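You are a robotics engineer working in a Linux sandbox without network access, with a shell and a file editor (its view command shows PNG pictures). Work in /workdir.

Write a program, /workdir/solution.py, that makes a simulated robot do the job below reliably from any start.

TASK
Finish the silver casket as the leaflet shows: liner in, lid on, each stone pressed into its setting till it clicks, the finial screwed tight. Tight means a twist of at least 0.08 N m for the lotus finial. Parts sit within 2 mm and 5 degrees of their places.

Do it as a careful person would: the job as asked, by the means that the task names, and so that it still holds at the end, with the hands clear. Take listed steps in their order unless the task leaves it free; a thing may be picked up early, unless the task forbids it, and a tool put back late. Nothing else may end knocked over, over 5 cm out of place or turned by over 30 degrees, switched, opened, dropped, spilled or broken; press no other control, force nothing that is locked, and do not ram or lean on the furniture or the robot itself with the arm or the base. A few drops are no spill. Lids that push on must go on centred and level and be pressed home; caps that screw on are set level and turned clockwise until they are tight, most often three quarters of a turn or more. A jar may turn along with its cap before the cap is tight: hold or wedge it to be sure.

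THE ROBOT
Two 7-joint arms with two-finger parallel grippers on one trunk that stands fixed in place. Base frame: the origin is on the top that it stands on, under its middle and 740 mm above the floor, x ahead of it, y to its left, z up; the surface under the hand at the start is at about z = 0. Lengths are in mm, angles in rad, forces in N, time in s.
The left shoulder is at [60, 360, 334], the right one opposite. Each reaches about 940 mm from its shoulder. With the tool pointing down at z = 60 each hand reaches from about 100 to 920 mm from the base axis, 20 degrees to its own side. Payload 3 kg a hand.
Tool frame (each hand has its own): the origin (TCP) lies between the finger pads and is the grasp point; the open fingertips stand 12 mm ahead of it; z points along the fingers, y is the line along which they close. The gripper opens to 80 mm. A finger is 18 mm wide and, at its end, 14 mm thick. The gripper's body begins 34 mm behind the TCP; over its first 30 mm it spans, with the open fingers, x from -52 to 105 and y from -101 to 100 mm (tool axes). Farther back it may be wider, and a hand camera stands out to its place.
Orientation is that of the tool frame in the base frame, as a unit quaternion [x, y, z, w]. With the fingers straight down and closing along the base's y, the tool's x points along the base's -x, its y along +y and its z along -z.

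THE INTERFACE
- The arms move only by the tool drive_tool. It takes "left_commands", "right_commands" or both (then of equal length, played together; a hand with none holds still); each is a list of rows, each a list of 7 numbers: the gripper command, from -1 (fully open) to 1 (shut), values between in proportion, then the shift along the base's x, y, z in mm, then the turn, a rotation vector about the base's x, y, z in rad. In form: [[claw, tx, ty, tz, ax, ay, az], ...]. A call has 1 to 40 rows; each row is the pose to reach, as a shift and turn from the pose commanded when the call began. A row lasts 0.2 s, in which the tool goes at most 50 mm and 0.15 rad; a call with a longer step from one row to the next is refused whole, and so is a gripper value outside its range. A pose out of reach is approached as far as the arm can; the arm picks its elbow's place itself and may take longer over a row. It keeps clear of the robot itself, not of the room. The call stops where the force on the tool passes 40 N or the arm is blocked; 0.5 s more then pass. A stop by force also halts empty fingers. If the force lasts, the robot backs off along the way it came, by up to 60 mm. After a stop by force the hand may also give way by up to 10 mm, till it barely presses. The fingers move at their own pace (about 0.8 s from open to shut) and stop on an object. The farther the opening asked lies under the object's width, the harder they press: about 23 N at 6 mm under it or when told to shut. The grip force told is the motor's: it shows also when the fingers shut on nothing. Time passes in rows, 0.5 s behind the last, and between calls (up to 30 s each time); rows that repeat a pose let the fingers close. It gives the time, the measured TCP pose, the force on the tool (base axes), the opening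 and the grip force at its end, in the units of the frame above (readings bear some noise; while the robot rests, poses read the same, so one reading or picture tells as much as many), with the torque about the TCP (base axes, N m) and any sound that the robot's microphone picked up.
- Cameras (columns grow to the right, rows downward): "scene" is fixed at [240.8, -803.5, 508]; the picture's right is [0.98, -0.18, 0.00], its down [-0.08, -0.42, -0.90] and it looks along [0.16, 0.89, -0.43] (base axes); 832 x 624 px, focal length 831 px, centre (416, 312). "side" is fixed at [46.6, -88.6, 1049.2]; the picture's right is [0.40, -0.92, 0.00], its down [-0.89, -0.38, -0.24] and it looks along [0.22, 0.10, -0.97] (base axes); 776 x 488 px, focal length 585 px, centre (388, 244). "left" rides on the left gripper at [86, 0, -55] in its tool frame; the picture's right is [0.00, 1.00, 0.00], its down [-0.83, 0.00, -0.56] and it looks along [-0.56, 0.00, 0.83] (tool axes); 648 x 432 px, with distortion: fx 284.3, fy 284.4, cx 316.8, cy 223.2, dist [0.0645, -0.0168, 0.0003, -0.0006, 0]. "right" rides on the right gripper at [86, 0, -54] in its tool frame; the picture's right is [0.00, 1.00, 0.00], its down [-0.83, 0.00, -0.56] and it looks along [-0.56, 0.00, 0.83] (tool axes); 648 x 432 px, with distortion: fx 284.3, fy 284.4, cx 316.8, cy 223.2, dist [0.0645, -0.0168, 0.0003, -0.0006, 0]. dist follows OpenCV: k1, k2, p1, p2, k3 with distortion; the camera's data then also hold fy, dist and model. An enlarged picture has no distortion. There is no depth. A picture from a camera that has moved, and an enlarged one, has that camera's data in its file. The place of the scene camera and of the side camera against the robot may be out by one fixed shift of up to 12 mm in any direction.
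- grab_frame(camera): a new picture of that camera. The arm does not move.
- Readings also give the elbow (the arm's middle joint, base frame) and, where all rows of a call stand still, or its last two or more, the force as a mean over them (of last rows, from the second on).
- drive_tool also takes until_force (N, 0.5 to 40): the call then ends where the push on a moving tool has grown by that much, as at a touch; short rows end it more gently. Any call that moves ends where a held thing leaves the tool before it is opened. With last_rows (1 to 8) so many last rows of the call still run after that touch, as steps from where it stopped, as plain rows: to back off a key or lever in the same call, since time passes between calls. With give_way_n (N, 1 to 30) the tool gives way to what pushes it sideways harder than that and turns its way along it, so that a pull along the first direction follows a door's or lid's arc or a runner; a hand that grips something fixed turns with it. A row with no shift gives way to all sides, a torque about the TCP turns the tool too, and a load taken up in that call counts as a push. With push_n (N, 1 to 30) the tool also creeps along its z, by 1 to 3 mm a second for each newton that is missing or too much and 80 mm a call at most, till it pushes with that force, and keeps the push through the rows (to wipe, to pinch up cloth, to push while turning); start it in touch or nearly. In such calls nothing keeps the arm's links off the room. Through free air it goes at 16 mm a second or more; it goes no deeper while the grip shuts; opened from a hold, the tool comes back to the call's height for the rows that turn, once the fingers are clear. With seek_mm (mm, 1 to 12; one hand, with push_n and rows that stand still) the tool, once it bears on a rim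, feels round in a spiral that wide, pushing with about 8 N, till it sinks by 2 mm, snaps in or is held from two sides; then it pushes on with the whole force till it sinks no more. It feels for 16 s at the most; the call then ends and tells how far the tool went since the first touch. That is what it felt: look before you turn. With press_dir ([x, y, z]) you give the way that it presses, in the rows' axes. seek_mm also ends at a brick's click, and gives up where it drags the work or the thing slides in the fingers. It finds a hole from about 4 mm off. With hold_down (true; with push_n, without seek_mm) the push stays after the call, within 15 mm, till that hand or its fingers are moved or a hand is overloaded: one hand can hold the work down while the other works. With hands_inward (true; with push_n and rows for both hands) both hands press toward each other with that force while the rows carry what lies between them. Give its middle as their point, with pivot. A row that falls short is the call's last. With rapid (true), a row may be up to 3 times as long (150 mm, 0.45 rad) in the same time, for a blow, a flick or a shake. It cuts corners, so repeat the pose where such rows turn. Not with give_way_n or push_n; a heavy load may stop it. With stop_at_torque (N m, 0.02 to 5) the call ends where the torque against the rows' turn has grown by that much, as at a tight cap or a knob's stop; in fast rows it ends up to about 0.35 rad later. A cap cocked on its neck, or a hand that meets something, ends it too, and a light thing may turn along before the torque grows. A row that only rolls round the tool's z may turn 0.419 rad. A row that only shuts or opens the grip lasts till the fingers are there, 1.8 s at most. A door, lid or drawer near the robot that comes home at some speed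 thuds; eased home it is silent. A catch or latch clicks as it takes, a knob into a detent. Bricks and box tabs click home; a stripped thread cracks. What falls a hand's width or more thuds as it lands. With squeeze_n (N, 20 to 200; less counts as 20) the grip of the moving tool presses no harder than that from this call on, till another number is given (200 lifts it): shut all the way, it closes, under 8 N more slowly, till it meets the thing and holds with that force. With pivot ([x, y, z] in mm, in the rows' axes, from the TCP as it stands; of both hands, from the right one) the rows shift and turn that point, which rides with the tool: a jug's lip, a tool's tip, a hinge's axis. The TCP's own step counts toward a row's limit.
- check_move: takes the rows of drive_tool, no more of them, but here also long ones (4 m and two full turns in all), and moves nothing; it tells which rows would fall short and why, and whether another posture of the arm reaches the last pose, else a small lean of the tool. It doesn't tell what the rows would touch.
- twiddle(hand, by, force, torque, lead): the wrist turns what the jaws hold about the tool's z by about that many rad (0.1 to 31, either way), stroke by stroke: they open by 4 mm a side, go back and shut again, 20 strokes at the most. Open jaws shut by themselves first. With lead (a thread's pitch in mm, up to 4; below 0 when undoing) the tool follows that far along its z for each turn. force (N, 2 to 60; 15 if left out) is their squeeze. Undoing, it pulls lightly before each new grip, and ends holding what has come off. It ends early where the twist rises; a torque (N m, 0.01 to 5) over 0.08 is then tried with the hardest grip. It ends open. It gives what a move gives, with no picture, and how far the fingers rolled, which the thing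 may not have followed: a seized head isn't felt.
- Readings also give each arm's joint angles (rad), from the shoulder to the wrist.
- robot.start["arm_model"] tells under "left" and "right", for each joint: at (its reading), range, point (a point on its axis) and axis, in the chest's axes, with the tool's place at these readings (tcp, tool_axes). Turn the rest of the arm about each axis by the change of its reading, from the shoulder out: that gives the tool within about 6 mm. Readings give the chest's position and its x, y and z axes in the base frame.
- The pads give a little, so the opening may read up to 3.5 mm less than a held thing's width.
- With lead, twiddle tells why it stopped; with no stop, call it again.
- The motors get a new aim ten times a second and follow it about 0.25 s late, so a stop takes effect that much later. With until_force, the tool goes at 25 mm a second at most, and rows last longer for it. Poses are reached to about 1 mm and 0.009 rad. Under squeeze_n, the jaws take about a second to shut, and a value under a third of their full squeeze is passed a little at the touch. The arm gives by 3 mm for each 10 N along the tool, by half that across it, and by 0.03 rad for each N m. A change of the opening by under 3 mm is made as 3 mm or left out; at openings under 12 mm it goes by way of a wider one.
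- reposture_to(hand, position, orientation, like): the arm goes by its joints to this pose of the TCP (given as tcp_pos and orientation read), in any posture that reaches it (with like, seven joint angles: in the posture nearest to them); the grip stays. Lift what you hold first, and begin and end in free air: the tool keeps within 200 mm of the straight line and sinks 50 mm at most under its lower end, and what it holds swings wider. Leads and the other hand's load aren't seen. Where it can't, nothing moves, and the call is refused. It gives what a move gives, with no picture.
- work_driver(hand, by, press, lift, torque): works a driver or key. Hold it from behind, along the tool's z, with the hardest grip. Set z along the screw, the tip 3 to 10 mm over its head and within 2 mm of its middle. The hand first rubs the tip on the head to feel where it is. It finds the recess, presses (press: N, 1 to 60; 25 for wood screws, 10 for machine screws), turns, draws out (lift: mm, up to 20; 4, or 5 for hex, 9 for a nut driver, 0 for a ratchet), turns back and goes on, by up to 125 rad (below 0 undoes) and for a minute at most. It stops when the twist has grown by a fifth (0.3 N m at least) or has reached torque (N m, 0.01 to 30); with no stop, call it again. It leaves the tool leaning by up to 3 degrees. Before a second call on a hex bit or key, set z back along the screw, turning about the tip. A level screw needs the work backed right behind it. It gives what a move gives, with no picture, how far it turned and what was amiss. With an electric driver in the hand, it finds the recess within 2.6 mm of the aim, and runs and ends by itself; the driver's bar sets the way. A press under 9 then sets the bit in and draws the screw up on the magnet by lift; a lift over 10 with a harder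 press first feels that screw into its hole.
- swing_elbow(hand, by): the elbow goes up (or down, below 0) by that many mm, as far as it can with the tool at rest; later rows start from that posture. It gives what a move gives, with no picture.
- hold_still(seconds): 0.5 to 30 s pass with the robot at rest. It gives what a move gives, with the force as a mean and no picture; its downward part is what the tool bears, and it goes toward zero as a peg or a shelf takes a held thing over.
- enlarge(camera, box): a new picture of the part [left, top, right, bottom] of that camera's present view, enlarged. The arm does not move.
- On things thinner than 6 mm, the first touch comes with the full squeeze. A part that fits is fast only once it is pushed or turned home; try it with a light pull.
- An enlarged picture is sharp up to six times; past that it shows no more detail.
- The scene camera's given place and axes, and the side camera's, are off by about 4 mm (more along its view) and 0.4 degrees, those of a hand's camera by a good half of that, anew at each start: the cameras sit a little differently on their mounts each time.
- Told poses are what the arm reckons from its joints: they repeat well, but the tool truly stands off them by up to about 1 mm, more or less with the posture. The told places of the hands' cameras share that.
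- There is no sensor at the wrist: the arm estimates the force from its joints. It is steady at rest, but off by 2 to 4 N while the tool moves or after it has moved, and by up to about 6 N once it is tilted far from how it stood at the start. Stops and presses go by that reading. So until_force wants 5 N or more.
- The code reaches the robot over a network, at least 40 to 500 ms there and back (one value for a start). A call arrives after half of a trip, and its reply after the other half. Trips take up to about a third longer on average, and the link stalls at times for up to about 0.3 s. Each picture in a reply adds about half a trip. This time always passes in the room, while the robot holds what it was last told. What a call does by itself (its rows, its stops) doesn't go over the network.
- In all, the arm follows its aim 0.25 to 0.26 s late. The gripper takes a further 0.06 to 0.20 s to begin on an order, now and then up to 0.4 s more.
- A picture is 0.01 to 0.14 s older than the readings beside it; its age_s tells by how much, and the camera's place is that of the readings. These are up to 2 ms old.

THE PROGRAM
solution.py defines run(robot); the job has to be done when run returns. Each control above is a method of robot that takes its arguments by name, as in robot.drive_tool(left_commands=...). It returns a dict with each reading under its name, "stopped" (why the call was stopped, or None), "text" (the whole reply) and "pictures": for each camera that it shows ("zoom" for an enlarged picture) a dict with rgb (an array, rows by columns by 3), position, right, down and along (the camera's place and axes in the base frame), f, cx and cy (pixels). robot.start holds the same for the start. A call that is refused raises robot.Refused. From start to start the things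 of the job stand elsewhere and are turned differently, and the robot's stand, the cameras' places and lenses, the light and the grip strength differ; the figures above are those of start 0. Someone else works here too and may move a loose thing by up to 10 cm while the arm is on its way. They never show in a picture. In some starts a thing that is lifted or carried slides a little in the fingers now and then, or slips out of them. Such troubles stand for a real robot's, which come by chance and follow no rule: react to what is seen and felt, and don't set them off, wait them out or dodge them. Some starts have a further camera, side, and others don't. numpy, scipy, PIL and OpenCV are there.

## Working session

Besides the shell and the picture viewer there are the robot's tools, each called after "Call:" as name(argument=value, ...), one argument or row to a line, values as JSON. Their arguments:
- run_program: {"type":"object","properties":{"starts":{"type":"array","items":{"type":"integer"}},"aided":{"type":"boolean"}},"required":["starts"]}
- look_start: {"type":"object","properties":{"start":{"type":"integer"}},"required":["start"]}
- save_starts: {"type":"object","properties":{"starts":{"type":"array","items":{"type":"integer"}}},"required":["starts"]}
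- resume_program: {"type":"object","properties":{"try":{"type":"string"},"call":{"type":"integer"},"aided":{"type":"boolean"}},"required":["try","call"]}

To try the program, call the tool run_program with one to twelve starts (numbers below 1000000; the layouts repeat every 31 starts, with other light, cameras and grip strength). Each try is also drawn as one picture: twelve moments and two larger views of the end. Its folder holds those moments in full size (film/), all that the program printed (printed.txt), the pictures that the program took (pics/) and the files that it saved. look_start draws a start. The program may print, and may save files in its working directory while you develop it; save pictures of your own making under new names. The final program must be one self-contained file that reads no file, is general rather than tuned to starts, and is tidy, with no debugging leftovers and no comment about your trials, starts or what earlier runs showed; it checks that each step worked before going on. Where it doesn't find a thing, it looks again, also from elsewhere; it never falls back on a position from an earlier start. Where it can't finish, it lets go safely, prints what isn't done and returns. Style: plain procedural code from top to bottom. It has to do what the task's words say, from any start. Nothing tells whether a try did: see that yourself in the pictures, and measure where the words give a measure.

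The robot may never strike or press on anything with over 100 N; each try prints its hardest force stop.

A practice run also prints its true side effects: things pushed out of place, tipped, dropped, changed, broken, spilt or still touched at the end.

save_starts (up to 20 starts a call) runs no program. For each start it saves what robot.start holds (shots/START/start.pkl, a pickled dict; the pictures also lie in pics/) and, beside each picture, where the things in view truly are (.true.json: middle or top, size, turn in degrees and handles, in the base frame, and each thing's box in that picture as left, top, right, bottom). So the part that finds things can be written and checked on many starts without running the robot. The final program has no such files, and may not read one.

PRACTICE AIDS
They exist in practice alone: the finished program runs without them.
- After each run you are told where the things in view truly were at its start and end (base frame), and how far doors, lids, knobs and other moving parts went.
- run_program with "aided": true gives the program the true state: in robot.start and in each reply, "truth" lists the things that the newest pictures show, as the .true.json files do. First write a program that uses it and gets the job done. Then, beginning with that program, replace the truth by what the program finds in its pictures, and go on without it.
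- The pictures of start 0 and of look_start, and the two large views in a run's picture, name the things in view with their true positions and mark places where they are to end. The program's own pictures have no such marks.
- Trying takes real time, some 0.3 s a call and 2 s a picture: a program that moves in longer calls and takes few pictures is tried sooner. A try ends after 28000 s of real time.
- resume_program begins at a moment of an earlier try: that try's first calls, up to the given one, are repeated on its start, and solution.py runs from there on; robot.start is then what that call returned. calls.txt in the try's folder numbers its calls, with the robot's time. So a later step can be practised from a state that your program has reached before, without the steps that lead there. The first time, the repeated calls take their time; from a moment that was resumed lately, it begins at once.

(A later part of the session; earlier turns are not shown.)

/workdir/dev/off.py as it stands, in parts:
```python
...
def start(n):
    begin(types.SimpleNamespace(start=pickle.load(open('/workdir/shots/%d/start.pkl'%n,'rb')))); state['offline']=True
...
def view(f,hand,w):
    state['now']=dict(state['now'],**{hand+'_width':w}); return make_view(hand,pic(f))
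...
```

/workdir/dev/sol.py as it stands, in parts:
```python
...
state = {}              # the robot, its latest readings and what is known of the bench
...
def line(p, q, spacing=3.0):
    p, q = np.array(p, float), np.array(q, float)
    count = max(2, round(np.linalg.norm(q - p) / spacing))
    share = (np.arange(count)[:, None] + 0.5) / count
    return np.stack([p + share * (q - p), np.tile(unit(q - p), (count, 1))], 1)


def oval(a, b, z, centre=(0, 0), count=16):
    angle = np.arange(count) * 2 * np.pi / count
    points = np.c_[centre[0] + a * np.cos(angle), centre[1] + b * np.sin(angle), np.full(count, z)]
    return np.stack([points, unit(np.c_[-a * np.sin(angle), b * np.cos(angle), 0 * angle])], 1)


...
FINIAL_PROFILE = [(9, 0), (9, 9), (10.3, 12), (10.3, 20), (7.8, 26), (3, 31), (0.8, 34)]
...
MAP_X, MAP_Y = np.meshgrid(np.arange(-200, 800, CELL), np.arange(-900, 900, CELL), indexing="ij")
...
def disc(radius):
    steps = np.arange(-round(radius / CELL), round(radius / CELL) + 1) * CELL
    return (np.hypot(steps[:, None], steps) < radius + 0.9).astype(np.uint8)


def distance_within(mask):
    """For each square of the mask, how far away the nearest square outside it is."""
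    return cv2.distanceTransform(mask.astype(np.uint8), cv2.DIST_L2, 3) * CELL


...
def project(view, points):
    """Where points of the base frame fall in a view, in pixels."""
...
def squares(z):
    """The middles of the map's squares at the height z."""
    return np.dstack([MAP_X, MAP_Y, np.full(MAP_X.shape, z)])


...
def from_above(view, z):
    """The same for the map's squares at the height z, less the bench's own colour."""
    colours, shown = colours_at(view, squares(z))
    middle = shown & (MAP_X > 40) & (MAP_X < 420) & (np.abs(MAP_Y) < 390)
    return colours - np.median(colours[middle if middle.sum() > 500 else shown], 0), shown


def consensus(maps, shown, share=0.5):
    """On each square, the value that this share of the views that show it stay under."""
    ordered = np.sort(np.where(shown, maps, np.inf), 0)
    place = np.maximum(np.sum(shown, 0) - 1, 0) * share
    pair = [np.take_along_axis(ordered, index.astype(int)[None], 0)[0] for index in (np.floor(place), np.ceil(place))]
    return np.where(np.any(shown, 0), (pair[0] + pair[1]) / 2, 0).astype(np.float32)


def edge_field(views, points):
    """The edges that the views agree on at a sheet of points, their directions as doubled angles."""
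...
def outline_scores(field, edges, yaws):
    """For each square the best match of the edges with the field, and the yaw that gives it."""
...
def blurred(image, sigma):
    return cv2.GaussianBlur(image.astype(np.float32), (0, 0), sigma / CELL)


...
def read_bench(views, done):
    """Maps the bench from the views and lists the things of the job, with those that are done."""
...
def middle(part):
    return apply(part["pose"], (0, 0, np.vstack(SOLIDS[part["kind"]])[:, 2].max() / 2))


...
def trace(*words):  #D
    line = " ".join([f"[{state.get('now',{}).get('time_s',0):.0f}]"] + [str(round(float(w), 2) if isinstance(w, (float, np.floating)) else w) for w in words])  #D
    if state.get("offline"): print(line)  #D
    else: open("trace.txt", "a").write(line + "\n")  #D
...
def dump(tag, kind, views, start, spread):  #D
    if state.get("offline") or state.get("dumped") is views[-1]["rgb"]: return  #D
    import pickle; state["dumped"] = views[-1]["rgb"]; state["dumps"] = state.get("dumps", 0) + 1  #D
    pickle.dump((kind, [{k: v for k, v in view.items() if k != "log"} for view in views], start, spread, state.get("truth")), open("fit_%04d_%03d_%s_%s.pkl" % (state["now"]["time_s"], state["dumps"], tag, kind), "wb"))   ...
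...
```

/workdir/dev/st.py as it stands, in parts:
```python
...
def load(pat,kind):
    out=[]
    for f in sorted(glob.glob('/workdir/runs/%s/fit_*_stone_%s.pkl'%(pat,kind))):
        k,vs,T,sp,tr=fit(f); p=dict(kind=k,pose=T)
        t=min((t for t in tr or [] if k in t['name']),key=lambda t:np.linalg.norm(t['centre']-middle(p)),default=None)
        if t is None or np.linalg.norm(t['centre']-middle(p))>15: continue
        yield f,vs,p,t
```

```bash
cd /workdir; grep -n "survey\|plan finial\|slipped\|truth err finial" runs/049_start69/trace.txt | cut -c1-300; grep -n "survey\|plan finial\|slipped\|truth err finial" runs/049_start71/trace.txt | cut -c1-300; ls runs/049_start69/pics | grep -v zoom | grep png | tr '\n' ' '; ls runs/049_start71/pics | grep -v zoom | grep png | tr '\n' ' '; cat dev/t_fin2.py | head -40
```

```text
5:[61] survey [('boa', 0.8, 224, -98), ('fin', 0.8, 426, -15), ('tur', 0.63, 290, -118), ('tur', 0.61, 284, 226), ('lin', 0.6, 80, 176), ('gar', 0.59, 180, 20), ('gar', 0.57, 318, -28), ('gar', 0.57, 406, -222), ('ame', 0.55, 422, 130), ('lid', 0.54, 268, 350), ('ame', 0.51, 240, -136), ('gar', 0.5,
19:[137] slipped
21:[184] survey [('fin', 0.89, 428, -15), ('boa', 0.82, 224, -98), ('lin', 0.68, 378, 252), ('gar', 0.66, 318, -28), ('tur', 0.62, 292, -116), ('tur', 0.62, 284, 226), ('gar', 0.59, 406, -222), ('ame', 0.57, 420, 130), ('gar', 0.54, 178, 20), ('gar', 0.54, 354, 136), ('lid', 0.53, 268, 350), ('ame',
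137:[781] survey [('fin', 0.8, 426, -15), ('boa', 0.8, 224, -98), ('gar', 0.58, 180, 20), ('gar', 0.56, 406, -222), ('gar', 0.55, 318, -28), ('ame', 0.52, 280, -98), ('gar', 0.5, 354, 136)]
270:[1418] plan finial [425.66 -14.94  10.3 ] ('l', 10.1, False, 55, -27, 55, 34)
274:[1434]    truth err finial [-0.11  0.1  -0.11] yaw 7.48 tilt 90
275:[1434] plan finial [424.89 -14.9   10.89] ('l', 10.9, False, 56, -33, 55, 34)
281:[1463] slipped
284:[1518] survey [('fin', 0.85, 379, 18), ('boa', 0.82, 224, -98)]
285:[1518] plan finial [379.   18.   10.3] ('l', 9.4, False, 360, -20, 55, 31)
290:[1541]    truth err finial [ 0.07 -0.21  0.28] yaw -12.5 tilt 90
291:[1541] plan finial [377.07  17.79  10.28] ('l', 8.9, False, 4, -20, 55, 31)
297:[1576] plan finial [392.24 -16.09  17.  ] ('r', 0.8, True, 360, 0, 0, 31)
301:[1609]    truth err finial [0.06 0.51 0.14] yaw -29.31 tilt 0
302:[1609] plan finial [393.06 -20.49  17.14] ('r', 0.2, True, 360, 0, 0, 30)
305:[1630] slipped
306:[1665] survey [('boa', 0.81, 224, -98), ('fin', 0.47, 374, -275)]
307:[1665] plan finial [ 374.17 -274.98   10.3 ] ('l', 23.4, False, 325, 0, 0, 80)
313:[1761] survey [('boa', 0.81, 224, -98), ('fin', 0.45, 379, 1)]
314:[1761] plan finial [378.77   0.64  10.3 ] ('l', 12.3, False, 220, -27, 55, 31)
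317:[1782]    truth err finial [-1.97 -1.41 -0.13] yaw 12.21 tilt 0
318:[1782] plan finial [373.03   1.59  16.87] ('l', 2.6, True, 15, 0, 0, 31)
321:[1803]    truth err finial [-0.47  0.12  0.17] yaw 11.99 tilt 0
322:[1803] plan finial [374.53   3.12  17.17] ('l', 1.8, True, 15, 0, 0, 31)
5:[59] survey [('boa', 0.78, 282, -126), ('tur', 0.7, 440, -44), ('lin', 0.64, 116, 134), ('tur', 0.61, 204, -134), ('gar', 0.59, 170, -62), ('gar', 0.58, 164, -24), ('gar', 0.56, 264, -234), ('ame', 0.55, 208, 184), ('gar', 0.55, 108, -206), ('ame', 0.54, 366, 138), ('lid', 0.52, 306, 288), ('fin',
126:[652] survey [('boa', 0.83, 282, -126), ('gar', 0.58, 120, -50), ('gar', 0.57, 264, -234), ('gar', 0.57, 164, -24), ('gar', 0.55, 108, -206), ('fin', 0.41, 223, -60)]
286:[1232] plan finial [223.  -60.   18.3] ('l', 15.8, False, 195, 20, 20, 34)
289:[1291] survey [('boa', 0.82, 282, -126), ('fin', 0.36, 241, -84)]
290:[1291] plan finial [241.06 -84.34  18.3 ] ('l', 6.5, False, 200, 55, -27, 31)
294:[1312]    truth err finial [0.16 1.63 0.55] yaw -36.39 tilt 90
295:[1312] plan finial [242.16 -82.37  18.55] ('l', 7.1, False, 200, 48, -33, 31)
300:[1344] plan finial [ 417.63 -158.26   17.  ] ('l', 0.5, True, 240, 0, 0, 31)
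303:[1359]    truth err finial [-0.84  0.47  0.33] yaw 8.33 tilt 0
304:[1359] plan finial [ 419.16 -158.53   17.33] ('l', 0.8, True, 240, 0, 0, 31)
000_left.png 000_right.png 000_scene.png 000_side.png 025_right.png 032_right.png 037_right.png 044_left.png 048_left.png 055_left.png 060_left.png 1100_right.png 1104_right.png 1108_right.png 1112_right.png 1121_left.png 1126_left.png 1130_left.png 1134_left.png 113_right.png 117_right.png 1202_right.png 1206_right.png 1210_right.png 1215_left.png 1219_left.png 1223_left.png 1227_left.png 122_right.png 1256_right.png 1260_right.png 1264_right.png 1268_right.png 126_right.png 1277_left.png 1281_left.png 1285_left.png 1289_left.png 137_left.png 142_left.png 146_left.png 151_left.png 572_right.png 576_right.png 580_right.png 586_left.png 590_left.png 594_left.png 598_left.png 000_left.png 000_right.png 000_scene.png 000_side.png 024_right.png 031_right.png 036_right.png 043_left.png 047_left.png 054_left.png 059_left.png 1019_right.png 1023_right.png 1027_right.png 1032_left.png 1037_left.png 1041_left.png 1045_left.png 506_right.png 511_right.png 515_right.png 519_right.png 528_left.png 532_left.png 537_left.png 541_left.png from off import *
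import sys
start(3); ims=[]
for f in sorted(sum([glob.glob('/workdir/runs/%s/fit_*finial.pkl'%r) for r in sys.argv[1:]],[])):
    kind,vs,T,sp,tr=fit(f); t=[t for t in tr if 'finial' in t['name']][0]
    if len(vs)<2 and T[2,3]>60: continue
    state['truth']=tr; t0=time.time(); p=dict(kind='finial',pose=shift(5,-4)@T); locate(p,vs); print(f[-38:],'%.1fs'%(time.time()-t0),'yaw',np.degrees(np.arctan2(p['pose'][1,2],p['pose'][0,2])).round(),t['yaw'])
    for v in vs: ims.append(cv2.resize(draw(v,apply(p['pose'],finial_edges(v,p['pose'])[:,0])),(400,300)))
ims+=[0*ims[0]]*(-len(ims)%4)
cv2.imwrite('../v/a.png',np.vstack([np.hstack(ims[k:k+4]) for k in range(0,len(ims),4)][:4]))
```

```bash
cd /workdir; head -5 runs/049_start69/calls.txt | cut -c1-200; grep -n "^1202\| 1202" runs/049_start69/calls.txt | cut -c1-200; cat runs/049_start69/pics/1202_right.json | head -c 900; ls runs/049_start69/pics | grep true | head; sed -n '/^def locate/,$p' dev/src/55_measure.py
```

```text
1 1.2 s drive_tool
2 2.3 s drive_tool
3 3.8 s drive_tool
4 5.9 s drive_tool
5 6.8 s drive_tool
845:845 1202.2 s check_move
1202:1202 1734.5 s drive_tool
{"position": [371.7, -330.6, 369.8], "right": [-0.0018, 1.0, 0.001], "down": [0.9998, 0.0018, 0.0228], "along": [0.0228, 0.0011, -0.9998], "f": 284.3, "cx": 316.8, "cy": 223.2, "fy": 284.4, "dist": [0.0645, -0.0168, 0.0003, -0.0006, 0], "model": "radial", "age_s": 0.025}def locate_stone(part, views):
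    """A loose stone's pose, whichever way it lies; None if it is not there."""
    kind, guess = part["kind"], middle(part)
    dump("stone", kind, views, part["pose"], None)  #D
    outlines = [outline for outline in (stone_outline(view, kind, guess) for view in views) if outline]
    if len(outlines) < min(len(views), 2):
        return None
    views = [outline["view"] for outline in outlines]
    centres = [2 * (o["reach"] @ COMPASS) / len(COMPASS) for o in outlines]
    centre = least_squares(lambda p: np.r_[np.ravel([project(o["view"], p) - c for o, c in zip(outlines, centres)]),
                                           p[2] - guess[2]], guess).x
    rolls = {"turquoise": (0, 45, 90, 135), "amethyst": (0, 45), "garnet": (0,)}[kind]
    floors, step = floors_near(centre)
    fits = []
    for tilts, loose, *rarity in RESTS:
        tries = [shift(*centre) @ turn(z=yaw) @ turn(y=tilt) @ turn(z=roll) @ shift(z=-4.5)
                 for tilt in tilts for roll in rolls for yaw in range(0, 360, 15)]
        misfit = 0
        for outline in outlines:
            gaps = outline_gaps(outline, np.array([apply(T, CORNERS[kind]) for T in tries]))
            misfit = misfit + ((gaps - gaps @ COMPASS @ COMPASS.T * 2 / len(COMPASS)) ** 2).sum(1)
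        rough = fit_outlines(kind, outlines, tries[misfit.argmin()], [4, 4, 4, 3 * loose, 3 * loose, 30], floors)
        T, sureness = fit_stone(kind, views, rough, [0.7, 0.7, 0.5, loose, loose, 4])
        afloat = np.clip(min(corners(part, T)[:, 2].min() - floors, key=abs), -4, 4)
        score = (sureness - 0.65).sum() / len(views) - 1.4 * afloat ** 2 - rarity[int(step)]
        fits.append((score, sureness.mean(), above(T, -afloat / 2 * (abs(afloat) < 4))))
    _, quality, T = max(fits, key=lambda fit: fit[0])
    state["last fits"] = fits  #D
    trace("stone", kind, show(T), [(round(lean(f[2])), round(f[0]), round(float(f[1]), 2)) for f in fits])  #D
    return T if quality > 0.45 else None


def finial_edges(view, T):
    """The outline that the finial, collar and bud, shows to a view."""
    pieces = [CORNERS["finial"][keep] for keep in (CORNERS["finial"][:, 2] <= 9, CORNERS["finial"][:, 2] >= 9)]
    pixels = [project(view, apply(T, piece)).astype(np.float32) for piece in pieces]
    edges = []
    for piece, own, other in zip(pieces, pixels, pixels[::-1]):
        hull = piece[cv2.convexHull(own, returnPoints=False)[:, 0]]
        outline = np.vstack([line(p, q, 1.2) for p, q in zip(hull, np.roll(hull, -1, 0))])
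        inside = [cv2.pointPolygonTest(cv2.convexHull(other), tuple(p), True) for p in project(view, apply(T, outline[:, 0]))]
        edges.append(outline[np.array(inside) < -1])
    return np.vstack(edges)


def visible_edges(kind, view, T):
    if kind == "finial":
        return finial_edges(view, T)
    skirt = SKIRTS.get(kind, EDGES[kind][:0])
    outward = ((apply(inverse(T), view["camera"][:3, 3]) - skirt[:, 0]) * np.cross(skirt[:, 1], (0, 0, 1))).sum(1)
    return np.vstack([EDGES[kind], skirt[outward > 12]])


def fit_shape(kind, views, start, spread):
    """Fits the pose of a part that is known by its edges. Gives the pose and the fit's quality."""
    def shape(view, T):
        return visible_edges(kind, view, T)

    dump("shape", kind, views, start, spread)  #D
    start = search_edges(views, shape, start, spread)
    for reaches in ((0.8,), (0.8,), (0.6, 0.4)):
        start = slide_edges(views, shape, start, 0.35)[1]       # a fit may have caught the edge next to the right one
        edges = [shape(view, start) for view in views]
        x, quality = fit_edges(lambda x: [(v, placed(varied(start, x), e)) for v, e in zip(views, edges)],
                               np.maximum(spread, 0.3), reaches)
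        start = varied(start, x)
    return start, quality


def best_shape(kind, views, tries, enough):
    """The best of the fits from several starts and spreads; stops at one that is good enough."""
    fits = []
    for start, spread in tries:
        fits.append(fit_shape(kind, views, start, spread))
        if fits[-1][1] > enough:
            break
    T, quality = max(fits, key=lambda fit: fit[1])
    trace("shape", kind, show(T), [round(float(f[1]), 2) for f in fits])  #D
    return T, quality


def locate_finial(part, views):
    """The loose finial's pose, lying or standing; None if it is not there."""
    x, y, z = middle(part)
    dump("loc", "finial", views, part["pose"], None)  #D
    floors = floors_near((x, y, z))[0]
    floor = floors[np.abs(z - (17 if lean(part["pose"]) < 45 else 10.3) - floors).argmin()]
    starts = [shift(x, y, floor + 10.3) @ turn(z=yaw) @ shift(x=-17) @ turn(y=90) for yaw in range(0, 360, 12)]
    found = sorted((slide_edges(views, finial_edges, T, 0.9) for T in starts + [shift(x, y, floor)]), key=lambda f: -f[0])
    T, quality = best_shape("finial", views, [(T, [0.8, 0.8, 0.8, 0.2, 0.2, 4]) for _, T in found[:8]], 0.7)
    trace("   finial scores", [round(float(f[0]), 2) for f in found[:6]])  #D
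    return T if quality > 0.55 and np.linalg.norm(apply(T, (0, 0, 17)) - (x, y, z)) < 25 else None


def locate_box(part, views):
    """The pose of the casket, the liner or the lid; None if it is not there."""
    kind, guess = part["kind"], part["pose"]
    floors = np.array({"casket": [0], "liner": [0, 8, 16, 52], "lid": [0, 8, 46, 52]}[kind])
    flat = shift(*guess[:2, 3], floors[np.abs(floors - guess[2, 3]).argmin()]) @ turn(z=heading(guess))
    T, quality = best_shape(kind, views, [(flat, [k, k, 0.1, 0.05, 0.05, 0.7 * k]) for k in (3, 6, 1.5)], 0.75)
    if quality > 0.55 and abs(T[2, 3] - flat[2, 3]) < 2.6 and lean(T) < 1.5:
        return T
    if part.get("set"):
        return None
    T, quality = best_shape(kind, views, [(guess, [k] * 6) for k in (2, 4, 7, 7, 10, 10)], 0.75)
    return T if quality > 0.55 else None


def locate(part, views):
    """Measures a part anew. False if it is not where it was."""
    T = (locate_stone if part["kind"] in STONES else locate_finial if part["kind"] == "finial" else locate_box)(part, views)
    if T is None or any(other is not part and other.get("set") and apart(other["pose"], T)[0] < 6 for other in parts_of(part["kind"])):
        return False
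    part["pose"] = T
    check(part)  #D
    return True


def view_of(hand, part):
    """A close view of a part."""
    points = apply(part["pose"], EDGES["casket"][:, 0]) if part["kind"] == "casket" else corners(part)
    return close_view(hand, points, 12 if part["kind"] in CORNERS else 8)


def past_load(view):
    """The view without what lies behind the held part."""
    hidden = np.zeros_like(view["free"])
    if state["held"]:
        outline = project(view, apply(view["tool"], corners(*state["held"][1:])))
        cv2.fillConvexPoly(hidden, cv2.convexHull(outline.astype(np.int32)), 1)
    return dict(view, free=view["free"] * (1 - cv2.dilate(hidden, np.ones((9, 9)))))
```

```bash
cd /workdir/dev; cat > t_fin3.py <<'EOF'
from off import *
import sys
# collects (views, allowed, floor, truth) as find_finial gets them
os.makedirs('/tmp/fin',exist_ok=True)
def groups(run):
    fs=sorted((int(os.path.basename(f).split('_')[0]),f) for f in glob.glob('/workdir/runs/%s/pics/*.png'%run) if 'zoom' not in f and '/000_' not in f)
    out=[]
    for n,f in fs:
        if out and n-out[-1][-1][0]<24 and not ('right' in f and 'left' in out[-1][-1][1]): out[-1].append((n,f))
        else: out.append([(n,f)])
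    return out
for d in sorted(glob.glob('/workdir/runs/04[3579]_start*')+glob.glob('/workdir/runs/03[789]_start*')):
    run=os.path.basename(d)
    if not os.path.exists(d+'/trace.txt'): continue
    times={int(l.split()[0]):float(l.split()[1]) for l in open(d+'/calls.txt') if l[0].isdigit()}
    states=sorted((float(f.split('_')[-1][:-4]),f) for f in glob.glob(d+'/state_*.pkl'))
    if not states: continue
    L=open(d+'/trace.txt').read().split('\n')
    for k,g in enumerate(groups(run)):
        if len(g)<5 or g[-1][0] not in times: continue
        out='/tmp/fin/%s_%d.pkl'%(run,k)
        if os.path.exists(out): continue
        t=times[g[-1][0]]
        tr=None
        for f in sorted(glob.glob(d+'/fit_*loc_finial.pkl')):
            if int(os.path.basename(f).split('_')[1])>t:
                T=[x for x in (pickle.load(open(f,'rb'))[4] or []) if 'finial' in x['name']]
                if T: tr=T[0]; break
        if tr is None: continue
        st=[s for s in states if s[0]<t]; first=not st
        start(int(run.split('start')[1])%31); now=state['now']
        state.update(pickle.load(open((st[-1] if st else states[0])[1],'rb'))); state['offline']=True; state['now']=dict(now); state['missing']=[]; state['held']=None
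        vs=[view(f,'left' if 'left' in f else 'right',8) for n,f in g]
        got=[]
        old=sol.find_finial
        def grab(views,allowed,floor): got.append((allowed,floor)); return old(views,allowed,floor)
        sol.find_finial=grab
        try: found=sol.read_bench(vs,[] if first else [p for p in state['parts'] if p.get('set')])
        finally: sol.find_finial=old
        fin=[p for p in found if p['kind']=='finial']
        if not got: continue
        pickle.dump(([{k:v for k,v in w.items() if k not in('log',)} for w in vs],got[0][0],got[0][1].astype(np.float32),tr),open(out,'wb'))
        print(run,k,np.round(tr['centre']),tr['tilt'],[(round(float(p['score']),2),round(float(np.hypot(*(middle(p)-tr['centre'])[:2])))) for p in fin],flush=True)
EOF
timeout 570 python3 t_fin3.py 2>&1 | tail -120
```

```text
037_start32 0 [122. -83.  11.] 90 [(0.76, 2)]
037_start33 0 [265. 183.  11.] 90 [(0.68, 1)]
037_start33 1 [265. 183.  11.] 90 [(0.66, 1)]
037_start34 0 [359. -98.  11.] 90 [(0.86, 3)]
037_start34 1 [359. -98.  11.] 90 [(0.88, 3)]
037_start34 2 [359. -98.  11.] 90 [(0.86, 3)]
037_start35 0 [153.  12.  10.] 90 [(0.73, 2)]
037_start36 0 [ 363. -251.   11.] 90 [(0.79, 0)]
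037_start37 0 [443.  72.  11.] 90 [(0.77, 1)]
037_start37 1 [443.  72.  11.] 90 [(0.86, 1)]
037_start39 0 [162.  68.  11.] 90 [(0.69, 1)]
037_start40 0 [241. -81.  18.] 90 [(0.48, 248)]
037_start40 1 [ 420. -167.   17.] 0 [(0.42, 225)]
037_start41 0 [294. 223.  11.] 90 [(0.81, 3)]
037_start43 0 [174. 217.  10.] 90 [(0.73, 3)]
037_start43 1 [174. 217.  10.] 90 [(0.79, 3)]
037_start58 0 [  63. -126.   11.] 90 [(0.75, 1)]
037_start58 1 [  63. -126.   11.] 90 [(0.82, 1)]
037_start58 2 [  63. -126.   11.] 90 [(0.74, 1)]
039_start42 0 [392. 180.  11.] 90 [(0.85, 5)]
039_start45 0 [257. -35.  10.] 90 [(0.86, 1)]
039_start45 1 [257. -35.  10.] 90 [(0.68, 1)]
039_start45 2 [ 410. -167.   10.] 90 [(0.83, 145)]
039_start45 3 [ 417. -199.   17.] 0 [(0.82, 33)]
039_start47 0 [ 343. -228.   11.] 90 [(0.81, 3)]
039_start48 0 [ 387. -219.   11.] 90 [(0.86, 2)]
039_start50 0 [ 435. -127.   11.] 90 [(0.81, 1)]
039_start50 1 [ 435. -127.   11.] 90 [(0.8, 2)]
039_start90 0 [392. 156.  11.] 90 [(0.88, 3)]
045_start49 0 [308. -48.  18.] 90 [(0.42, 1)]
045_start49 1 [308. -48.  18.] 90 [(0.4, 3)]
045_start49 2 [308. -48.  18.] 90 [(0.43, 229)]
045_start49 3 [308. -48.  18.] 90 [(0.41, 2)]
045_start49 4 [308. -48.  18.] 90 [(0.43, 2)]
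045_start49 5 [308. -48.  18.] 90 [(0.39, 2)]
045_start49 6 [308. -48.  18.] 90 [(0.44, 202)]
045_start49 7 [308. -48.  18.] 90 [(0.4, 2)]
045_start49 8 [308. -48.  18.] 90 [(0.43, 3)]
045_start49 9 [308. -48.  18.] 90 [(0.38, 2)]
045_start49 10 [308. -48.  18.] 90 [(0.45, 257)]
045_start49 11 [308. -48.  18.] 90 [(0.4, 2)]
045_start49 12 [308. -48.  18.] 90 [(0.44, 3)]
045_start49 13 [308. -48.  18.] 90 [(0.37, 1)]
045_start49 14 [186. 135.  66.] 90 [(0.37, 430)]
045_start49 15 [186. 135.  66.] 90 [(0.34, 212)]
045_start49 16 [186. 135.  66.] 90 [(0.43, 461)]
045_start49 17 [186. 135.  66.] 90 [(0.34, 212)]
045_start49 18 [186. 135.  66.] 90 [(0.44, 461)]
045_start49 19 [186. 135.  66.] 90 [(0.34, 214)]
045_start49 20 [186. 135.  66.] 90 [(0.36, 135)]
045_start49 21 [186. 135.  66.] 90 [(0.35, 214)]
045_start49 22 [187. 135.  66.] 90 [(0.36, 135)]
045_start49 23 [187. 135.  66.] 90 [(0.36, 467)]
045_start49 24 [187. 135.  66.] 90 [(0.36, 135)]
045_start49 25 [187. 135.  66.] 90 [(0.35, 213)]
045_start56 0 [240. -94.  18.] 90 [(0.39, 27)]
045_start56 1 [240. -94.  18.] 90 [(0.5, 743)]
045_start56 2 [240. -94.  18.] 90 [(0.42, 2)]
045_start56 3 [240. -94.  18.] 90 [(0.42, 747)]
045_start56 4 [240. -94.  18.] 90 [(0.42, 2)]
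045_start56 5 [240. -94.  18.] 90 [(0.49, 744)]
045_start56 6 [240. -94.  18.] 90 [(0.43, 2)]
045_start56 7 [240. -94.  18.] 90 [(0.45, 744)]
045_start56 8 [249. 171.  70.] 69 [(0.41, 264)]
045_start56 9 [249. 171.  70.] 69 [(0.48, 508)]
045_start56 10 [249. 171.  70.] 69 [(0.37, 258)]
045_start56 11 [249. 171.  70.] 69 [(0.51, 508)]
045_start56 12 [249. 171.  70.] 69 [(0.36, 258)]
045_start56 13 [249. 171.  70.] 69 [(0.51, 509)]
045_start57 0 [139. -59.  10.] 90 [(0.74, 1)]
045_start57 1 [139. -59.  10.] 90 [(0.78, 1)]
045_start57 2 [139. -59.  10.] 90 [(0.74, 1)]
045_start57 3 [139. -59.  10.] 90 [(0.76, 1)]
045_start57 4 [139. -59.  10.] 90 [(0.73, 1)]
045_start57 5 [139. -59.  10.] 90 [(0.78, 1)]
045_start57 6 [257.  43.  73.] 56 [(0.34, 118)]
045_start57 7 [257.  43.  73.] 56 [(0.35, 235)]
045_start57 8 [257.  43.  73.] 56 [(0.34, 102)]
045_start57 9 [257.  43.  73.] 56 [(0.35, 235)]
045_start57 10 [257.  43.  73.] 56 [(0.34, 357)]
045_start57 11 [257.  43.  73.] 56 [(0.35, 237)]
045_start57 12 [257.  43.  73.] 56 [(0.33, 102)]
045_start57 13 [257.  43.  73.] 56 [(0.35, 237)]
045_start57 14 [257.  43.  73.] 56 [(0.34, 102)]
045_start57 15 [257.  43.  73.] 56 [(0.35, 237)]
045_start57 16 [257.  43.  73.] 56 [(0.34, 356)]
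047_start60 0 [293. 208.  11.] 90 [(0.82, 1)]
047_start60 1 [293. 208.  11.] 90 [(0.78, 3)]
047_start61 0 [ 260. -316.   11.] 90 [(0.83, 1)]
```

```bash
cd /workdir/dev; (timeout 400 python3 t_fin3.py 2>&1 | tail -60); cat > _b.py <<'EOF'
from off import *
import sys
def load(n):
    vs,allowed,floor,tr=pickle.load(open('/tmp/fin/%s.pkl'%n,'rb'))
    for v in vs: v['log']=np.log(cv2.GaussianBlur(np.asarray(v['rgb'],np.float32),(0,0),.8)+12)
    return vs,allowed,floor,tr
if __name__=='__main__':
    start(0); rows=[]
    for n in sys.argv[1:]:
        vs,allowed,floor,tr=load(n); row=[]
        for v in vs:
            u=project(v,np.array(tr['centre'])).astype(int)
            im=cv2.copyMakeBorder(v['rgb'][:,:,::-1],300,300,300,300,0)
            if 0<u[0]<648 and 0<u[1]<432: row.append(cv2.resize(im[u[1]+300-30:u[1]+330,u[0]+270:u[0]+330],(200,200),interpolation=cv2.INTER_CUBIC))
        row=(row+[np.zeros((200,200,3),np.uint8)]*7)[:7]; rows.append(np.hstack(row))
    cv2.imwrite('../v/a.png',np.vstack(rows))
EOF
python3 _b.py 037_start40_0 045_start49_0 045_start56_1 037_start34_0
```

```text
047_start61 1 [ 260. -316.   11.] 90 [(0.79, 1)]
047_start61 2 [ 260. -316.   11.] 90 [(0.82, 1)]
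047_start62 0 [138. -94.  11.] 90 [(0.81, 1)]
047_start62 1 [138. -94.  11.] 90 [(0.81, 1)]
047_start63 0 [122. -83.  11.] 90 [(0.78, 1)]
047_start63 1 [122. -83.  11.] 90 [(0.82, 1)]
047_start64 0 [265. 183.  11.] 90 [(0.78, 1)]
047_start64 1 [265. 183.  11.] 90 [(0.79, 1)]
047_start65 0 [359. -98.  11.] 90 [(0.83, 3)]
047_start66 0 [153.  12.  10.] 90 [(0.72, 1)]
047_start67 0 [ 363. -251.   11.] 90 [(0.82, 2)]
049_start68 0 [443.  72.  11.] 90 [(0.75, 1)]
049_start68 1 [443.  72.  11.] 90 [(0.83, 1)]
049_start68 2 [443.  72.  11.] 90 [(0.75, 1)]
049_start69 0 [425. -15.  11.] 90 [(0.8, 1)]
049_start69 1 [425. -15.  11.] 90 [(0.89, 3)]
049_start69 2 [425. -15.  11.] 90 [(0.8, 1)]
049_start69 3 [375.   3.  17.] 0 [(0.85, 16)]
049_start69 4 [375.   3.  17.] 0 [(0.47, 278)]
049_start70 0 [162.  68.  11.] 90 [(0.74, 1)]
049_start71 0 [242. -84.  18.] 90 [(0.44, 27)]
049_start71 1 [242. -84.  18.] 90 [(0.41, 31)]
049_start72 0 [294. 223.  11.] 90 [(0.81, 2)]
049_start72 1 [294. 223.  11.] 90 [(0.81, 3)]
049_start73 0 [392. 180.  11.] 90 [(0.87, 3)]
049_start73 1 [392. 180.  11.] 90 [(0.85, 3)]
049_start74 0 [174. 217.  10.] 90 [(0.72, 1)]
049_start76 0 [257. -35.  10.] 90 [(0.81, 1)]
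```

View /workdir/v/a.png

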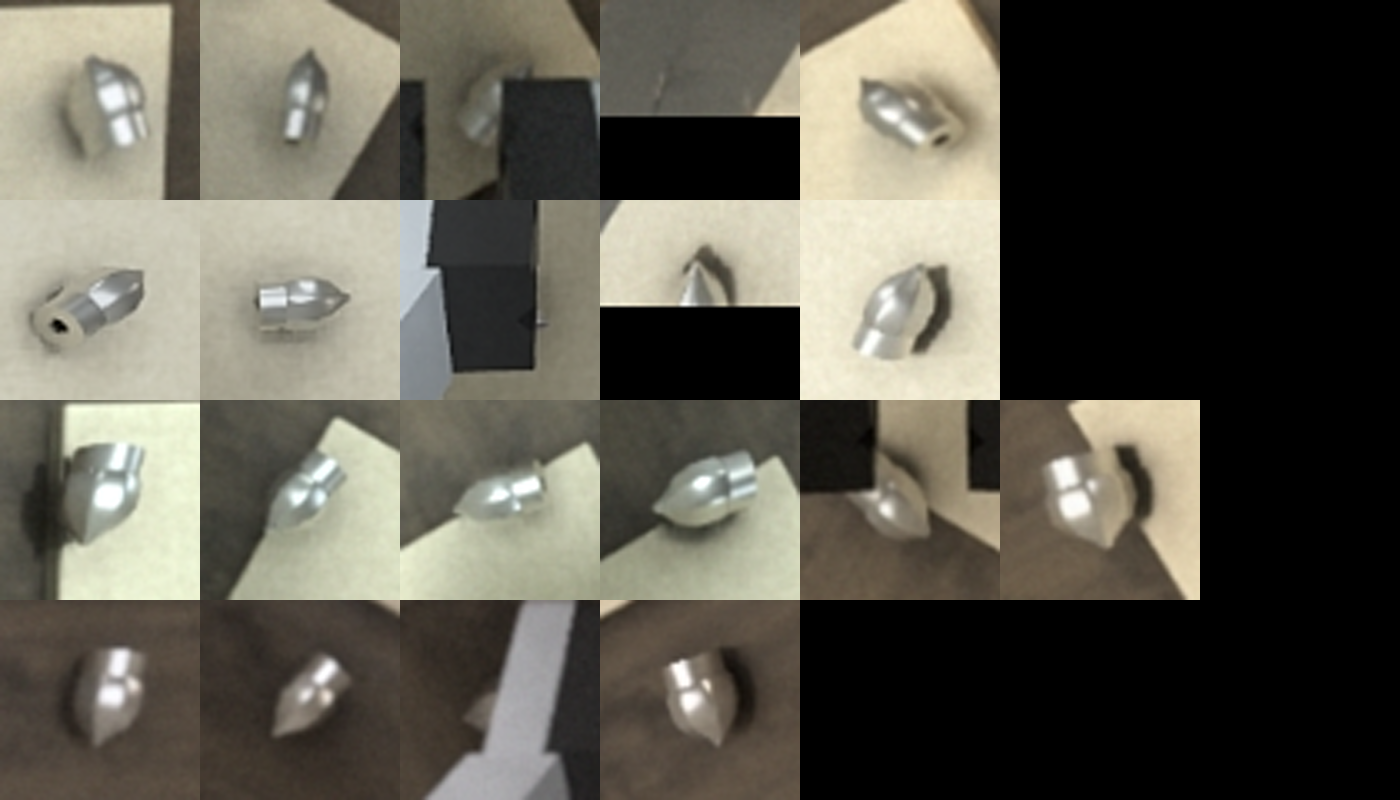

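```bash
cd /workdir/dev; cat > _c.py <<'EOF'
from _b import *
def parts(views, allowed, floor):
    flank = np.array([[z - 16, radius, 0] for radius, z in FINIAL_PROFILE])
    outline = [line(p * [1, side, 1], q * [1, side, 1], 2) for p, q in zip(flank, flank[1:]) for side in (1, -1)]
    outline = np.vstack(outline + [line((-16, -9, 0), (-16, 9, 0), 2)])
    F=edge_field(views, squares(floor + 12))
    scores, yaws = outline_scores(F, outline, range(0, 360, 10))
    ring,_=outline_scores(edge_field(views, squares(floor + 15)), oval(10.3,10.3,0,count=32), [0])
    contrasts, seen, tints = [], [], []
    for colours, shown in (from_above(view, floor + 14) for view in views):
        grey = np.uint8(np.clip(128 + 60 * colours.mean(2), 0, 255))
        contrasts.append(blurred(np.minimum(cv2.absdiff(grey, cv2.medianBlur(grey, 25)) / 60, 0.4), 5))
        t=np.uint8(np.clip(128+200*(colours[...,2]-colours[...,0]),0,255))
        tints.append(blurred(np.clip((t.astype(float)-cv2.medianBlur(t,25))/200,-.15,.15),5))
        seen.append(cv2.erode(shown.astype(np.uint8), disc(10)) > 0)
    contrast = consensus(contrasts, seen, 0.3); tint=consensus(tints,seen,0.3)
    room = distance_within(cv2.morphologyEx(allowed.astype(np.uint8), cv2.MORPH_CLOSE, disc(14)))
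    w=allowed * np.minimum(room / 30, 1)* np.where(floor < 10, 1, 0.5)
    return dict(o=scores,ring=ring,c=contrast - blurred(contrast, 25),t=tint-blurred(tint,25),w=w,n=np.sum(seen,0))
if __name__=='__main__':
    start(0)
    for f in sorted(glob.glob('/tmp/fin/*_?.pkl')+glob.glob('/tmp/fin/*_??.pkl')):
        n=os.path.basename(f)[:-4]
        if os.path.exists('/tmp/fin/%s.npz'%n): continue
        vs,allowed,floor,tr=load(n)
        if tr['centre'][2]>30: continue
        np.savez('/tmp/fin/%s.npz'%n,truth=np.r_[tr['centre'],tr['tilt']],floor=floor.astype(np.float16),**{k:np.float16(v) for k,v in parts(vs,allowed,floor).items()})
EOF
timeout 560 python3 _c.py; cat > _e.py <<'EOF'
from off import *
import sys
start(0)
for f in sorted(glob.glob('/tmp/fin/*.npz')):
    D={k:np.float32(v) for k,v in np.load(f).items()}; tr=D['truth']
    S=(D['o']+D['c'])*D['w']; d=np.hypot(MAP_X-tr[0],MAP_Y-tr[1])
    a=np.unravel_index(np.where(d<7,S,-1).argmax(),S.shape); b=np.unravel_index(np.where(d>20,S,-1).argmax(),S.shape)
    if S[a]-S[b]<0.2 or np.random.rand()<.15:
        print(os.path.basename(f)[:-4],tr[2:].round(),'true',*['%s%.2f'%(k,D[k][a]) for k in('o','ring','c','t','w')],int(D['n'][a]),'| false',(int(MAP_X[b]),int(MAP_Y[b])),*['%s%.2f'%(k,D[k][b]) for k in('o','ring','c','t','w')],int(D['n'][b]))
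EOF
python3 _e.py
```

```text
037_start33_1 [11. 90.] true o0.41 ring0.31 c0.25 t0.11 w1.00 5 | false (358, -76) o0.20 ring0.03 c0.18 t0.02 w1.00 5
037_start39_0 [11. 90.] true o0.44 ring0.22 c0.25 t0.11 w1.00 5 | false (278, -176) o0.19 ring0.07 c0.19 t0.02 w1.00 4
037_start40_0 [18. 90.] true o0.32 ring0.10 c0.08 t0.09 w1.00 3 | false (356, -300) o0.31 ring0.08 c0.17 t0.02 w1.00 3
037_start40_1 [17.  0.] true o0.08 ring0.04 c0.01 t0.01 w1.00 4 | false (216, -70) o0.26 ring0.11 c0.16 t0.01 w1.00 5
039_start45_2 [10. 90.] true o0.04 ring0.00 c0.00 t0.01 w1.00 4 | false (298, -260) o0.57 ring0.19 c0.26 t0.10 w1.00 3
039_start45_3 [17.  0.] true o0.10 ring0.11 c-0.01 t-0.01 w1.00 4 | false (410, -168) o0.54 ring0.22 c0.28 t0.10 w1.00 4
045_start49_0 [18. 90.] true o0.28 ring0.16 c0.14 t0.07 w1.00 3 | false (232, 8) o0.23 ring-0.02 c0.15 t0.00 w1.00 3
045_start49_1 [18. 90.] true o0.30 ring0.08 c0.10 t0.08 w1.00 4 | false (-10, 558) o0.26 ring0.05 c0.18 t0.09 w0.83 1
045_start49_10 [18. 90.] true o0.29 ring0.14 c0.15 t0.07 w1.00 3 | false (322, -306) o0.33 ring0.18 c0.12 t-0.11 w1.00 3
045_start49_11 [18. 90.] true o0.30 ring0.11 c0.10 t0.08 w1.00 4 | false (354, 4) o0.19 ring0.05 c0.15 t0.01 w1.00 4
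045_start49_12 [18. 90.] true o0.30 ring0.17 c0.14 t0.07 w1.00 3 | false (232, 8) o0.22 ring0.00 c0.14 t-0.00 w1.00 3
045_start49_13 [18. 90.] true o0.27 ring0.10 c0.10 t0.08 w1.00 4 | false (-10, 558) o0.25 ring0.03 c0.17 t0.09 w0.83 1
045_start49_2 [18. 90.] true o0.26 ring0.18 c0.14 t0.07 w1.00 3 | false (322, -276) o0.32 ring0.14 c0.11 t-0.09 w1.00 3
045_start49_3 [18. 90.] true o0.31 ring0.11 c0.10 t0.08 w1.00 4 | false (176, 32) o0.22 ring-0.00 c0.12 t-0.01 w1.00 4
045_start49_4 [18. 90.] true o0.29 ring0.09 c0.14 t0.08 w1.00 3 | false (232, 8) o0.22 ring-0.01 c0.14 t-0.01 w1.00 3
045_start49_5 [18. 90.] true o0.29 ring0.10 c0.10 t0.08 w1.00 4 | false (354, 4) o0.18 ring0.03 c0.15 t0.01 w1.00 4
045_start49_6 [18. 90.] true o0.29 ring0.14 c0.14 t0.07 w1.00 3 | false (306, -250) o0.31 ring0.06 c0.14 t0.03 w1.00 3
045_start49_7 [18. 90.] true o0.30 ring0.09 c0.10 t0.08 w1.00 4 | false (356, 6) o0.15 ring-0.01 c0.21 t0.02 w1.00 5
045_start49_8 [18. 90.] true o0.29 ring0.19 c0.15 t0.07 w1.00 3 | false (232, 8) o0.23 ring-0.00 c0.14 t-0.00 w1.00 3
045_start49_9 [18. 90.] true o0.28 ring0.10 c0.10 t0.08 w1.00 4 | false (354, 4) o0.19 ring0.04 c0.15 t0.01 w1.00 4
045_start56_0 [18. 90.] true o0.31 ring0.11 c0.08 t0.09 w1.00 3 | false (216, -84) o0.24 ring-0.03 c0.15 t0.01 w1.00 3
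045_start56_1 [18. 90.] true o0.29 ring0.13 c0.11 t0.10 w1.00 5 | false (-16, 604) o0.32 ring0.31 c0.24 t0.04 w0.89 1
045_start56_2 [18. 90.] true o0.33 ring0.19 c0.08 t0.08 w1.00 3 | false (216, -84) o0.23 ring-0.03 c0.16 t0.01 w1.00 3
045_start56_3 [18. 90.] true o0.28 ring0.11 c0.12 t0.10 w1.00 5 | false (-20, 606) o0.31 ring0.27 c0.20 t0.05 w0.83 1
045_start56_4 [18. 90.] true o0.34 ring0.19 c0.08 t0.08 w1.00 3 | false (216, -84) o0.23 ring-0.03 c0.17 t0.01 w1.00 3
045_start56_5 [18. 90.] true o0.27 ring0.11 c0.12 t0.10 w1.00 5 | false (-18, 604) o0.31 ring0.30 c0.24 t0.05 w0.89 1
045_start56_6 [18. 90.] true o0.33 ring0.20 c0.09 t0.09 w1.00 3 | false (216, -84) o0.23 ring-0.03 c0.17 t0.01 w1.00 3
045_start56_7 [18. 90.] true o0.26 ring0.11 c0.11 t0.10 w1.00 5 | false (-18, 604) o0.30 ring0.23 c0.21 t0.05 w0.89 1
045_start57_0 [10. 90.] true o0.48 ring0.22 c0.26 t0.12 w1.00 5 | false (318, -40) o0.23 ring-0.01 c0.11 t0.00 w1.00 3
045_start57_2 [10. 90.] true o0.48 ring0.22 c0.26 t0.12 w1.00 5 | false (224, 140) o0.24 ring-0.01 c0.12 t-0.05 w1.00 4
045_start57_5 [10. 90.] true o0.51 ring0.24 c0.27 t0.12 w1.00 5 | false (202, -188) o0.15 ring0.08 c0.20 t0.02 w1.00 3
047_start62_0 [11. 90.] true o0.53 ring0.35 c0.28 t0.12 w1.00 5 | false (234, -78) o0.28 ring0.05 c0.08 t-0.04 w1.00 3
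047_start66_0 [10. 90.] true o0.47 ring0.26 c0.25 t0.12 w1.00 5 | false (308, -66) o0.20 ring0.09 c0.16 t0.03 w1.00 3
047_start67_0 [11. 90.] true o0.54 ring0.34 c0.28 t0.10 w1.00 4 | false (322, -372) o0.33 ring0.14 c0.14 t-0.10 w1.00 3
049_start68_2 [11. 90.] true o0.49 ring0.31 c0.26 t0.10 w1.00 1 | false (372, -308) o0.34 ring0.14 c0.12 t-0.11 w1.00 3
049_start69_3 [17.  0.] true o0.12 ring-0.12 c0.08 t0.03 w1.00 3 | false (382, 22) o0.42 ring0.15 c0.26 t0.09 w1.00 3
049_start69_4 [17.  0.] true o0.25 ring0.36 c0.19 t0.04 w1.00 3 | false (374, -274) o0.31 ring0.12 c0.16 t-0.10 w1.00 3
049_start71_0 [18. 90.] true o0.29 ring0.22 c0.08 t0.06 w1.00 3 | false (218, -70) o0.26 ring0.09 c0.18 t0.04 w1.00 3
049_start71_1 [18. 90.] true o0.29 ring0.09 c0.08 t0.09 w1.00 5 | false (222, -60) o0.23 ring0.12 c0.17 t0.01 w1.00 5
```

```bash
cd /workdir/dev; cat > _e.py <<'EOF'
from off import *
import sys
start(0)
DS=[]
for f in sorted(glob.glob('/tmp/fin/*.npz')):
    if os.path.basename(f)[:-4] in ('037_start40_1','039_start45_2','039_start45_3','049_start69_3'): continue
    D={k:np.float32(v) for k,v in np.load(f).items()}; tr=D['truth']; d=np.hypot(MAP_X-tr[0],MAP_Y-tr[1])
    keep=(D['w']>0)&(D['o']+D['c']>.1)
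    DS.append((os.path.basename(f)[:-4],{k:v[keep] for k,v in D.items() if k!='truth'},d[keep]))
for name,fn in [('base',lambda D:D['o']+D['c']),
   *[('t%.1f'%k,lambda D,k=k:D['o']+D['c']+k*D['t']) for k in(1,2,3)],
   *[('ring t%.1f'%k,lambda D,k=k:np.maximum(D['o'],D['ring'])+D['c']+k*D['t']) for k in(1,2,3)],
   *[('ring t%.1f n'%k,lambda D,k=k:(np.maximum(D['o'],D['ring'])+D['c']+k*D['t'])*np.where(D['n']>1,1,.75)) for k in(1,2,3)],
   *[('t%.1f n'%k,lambda D,k=k:(D['o']+D['c']+k*D['t'])*np.where(D['n']>1,1,.75)) for k in(1,2,3)],
   ]:
    m=[]
    for n,D,d in DS:
        S=fn(D)*D['w']; m.append((round(float(S[d<9].max()/S[d>20].max()),2),n[4:]))
    m.sort(); print(name,sum(x<1 for x,_ in m),m[:7], [x for x in m if x[1]=='start69_4'])
EOF
python3 _e.py
```

```text
base 12 [(0.79, 'start56_5'), (0.81, 'start56_1'), (0.83, 'start56_7'), (0.83, 'start71_0'), (0.84, 'start40_0'), (0.9, 'start71_1'), (0.93, 'start49_2')] [(0.94, 'start69_4')]
t1.0 5 [(0.9, 'start71_0'), (0.91, 'start56_5'), (0.94, 'start56_1'), (0.96, 'start56_7'), (0.98, 'start40_0'), (1.04, 'start49_2'), (1.05, 'start49_13')] [(1.17, 'start69_4')]
t2.0 1 [(0.97, 'start71_0'), (1.02, 'start56_5'), (1.04, 'start49_13'), (1.06, 'start56_1'), (1.07, 'start49_9'), (1.07, 'start56_7'), (1.08, 'start49_1')] [(1.19, 'start69_4')]
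t3.0 0 [(1.02, 'start49_13'), (1.02, 'start71_0'), (1.05, 'start49_9'), (1.06, 'start49_1'), (1.07, 'start49_2'), (1.07, 'start49_3'), (1.07, 'start69_4')] [(1.07, 'start69_4')]
ring t1.0 5 [(0.9, 'start71_0'), (0.91, 'start56_5'), (0.94, 'start56_1'), (0.96, 'start56_7'), (0.98, 'start40_0'), (1.04, 'start49_2'), (1.05, 'start49_13')] [(1.63, 'start69_4')]
ring t2.0 1 [(0.97, 'start71_0'), (1.02, 'start56_5'), (1.04, 'start49_13'), (1.06, 'start56_1'), (1.07, 'start49_9'), (1.07, 'start56_7'), (1.08, 'start49_1')] [(1.64, 'start69_4')]
ring t3.0 0 [(1.02, 'start49_13'), (1.02, 'start71_0'), (1.05, 'start49_9'), (1.06, 'start49_1'), (1.07, 'start49_2'), (1.07, 'start49_3'), (1.08, 'start49_5')] [(1.45, 'start69_4')]
ring t1.0 n 2 [(0.9, 'start71_0'), (0.98, 'start40_0'), (1.04, 'start49_2'), (1.07, 'start49_6'), (1.08, 'start49_10'), (1.09, 'start71_1'), (1.2, 'start56_0')] [(1.63, 'start69_4')]
ring t2.0 n 1 [(0.97, 'start71_0'), (1.1, 'start49_2'), (1.11, 'start40_0'), (1.15, 'start49_6'), (1.16, 'start49_10'), (1.27, 'start71_1'), (1.29, 'start56_0')] [(1.65, 'start69_4')]
ring t3.0 n 0 [(1.02, 'start71_0'), (1.13, 'start49_2'), (1.18, 'start49_10'), (1.21, 'start40_0'), (1.22, 'start49_6'), (1.34, 'start49_13'), (1.34, 'start68_0')] [(1.47, 'start69_4')]
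t1.0 n 2 [(0.9, 'start71_0'), (0.98, 'start40_0'), (1.04, 'start49_2'), (1.07, 'start49_6'), (1.08, 'start49_10'), (1.09, 'start71_1'), (1.17, 'start69_4')] [(1.17, 'start69_4')]
t2.0 n 1 [(0.97, 'start71_0'), (1.1, 'start49_2'), (1.11, 'start40_0'), (1.15, 'start49_6'), (1.16, 'start49_10'), (1.2, 'start69_4'), (1.27, 'start71_1')] [(1.2, 'start69_4')]
t3.0 n 0 [(1.02, 'start71_0'), (1.08, 'start69_4'), (1.13, 'start49_2'), (1.18, 'start49_10'), (1.21, 'start40_0'), (1.22, 'start49_6'), (1.34, 'start49_13')] [(1.08, 'start69_4')]
```

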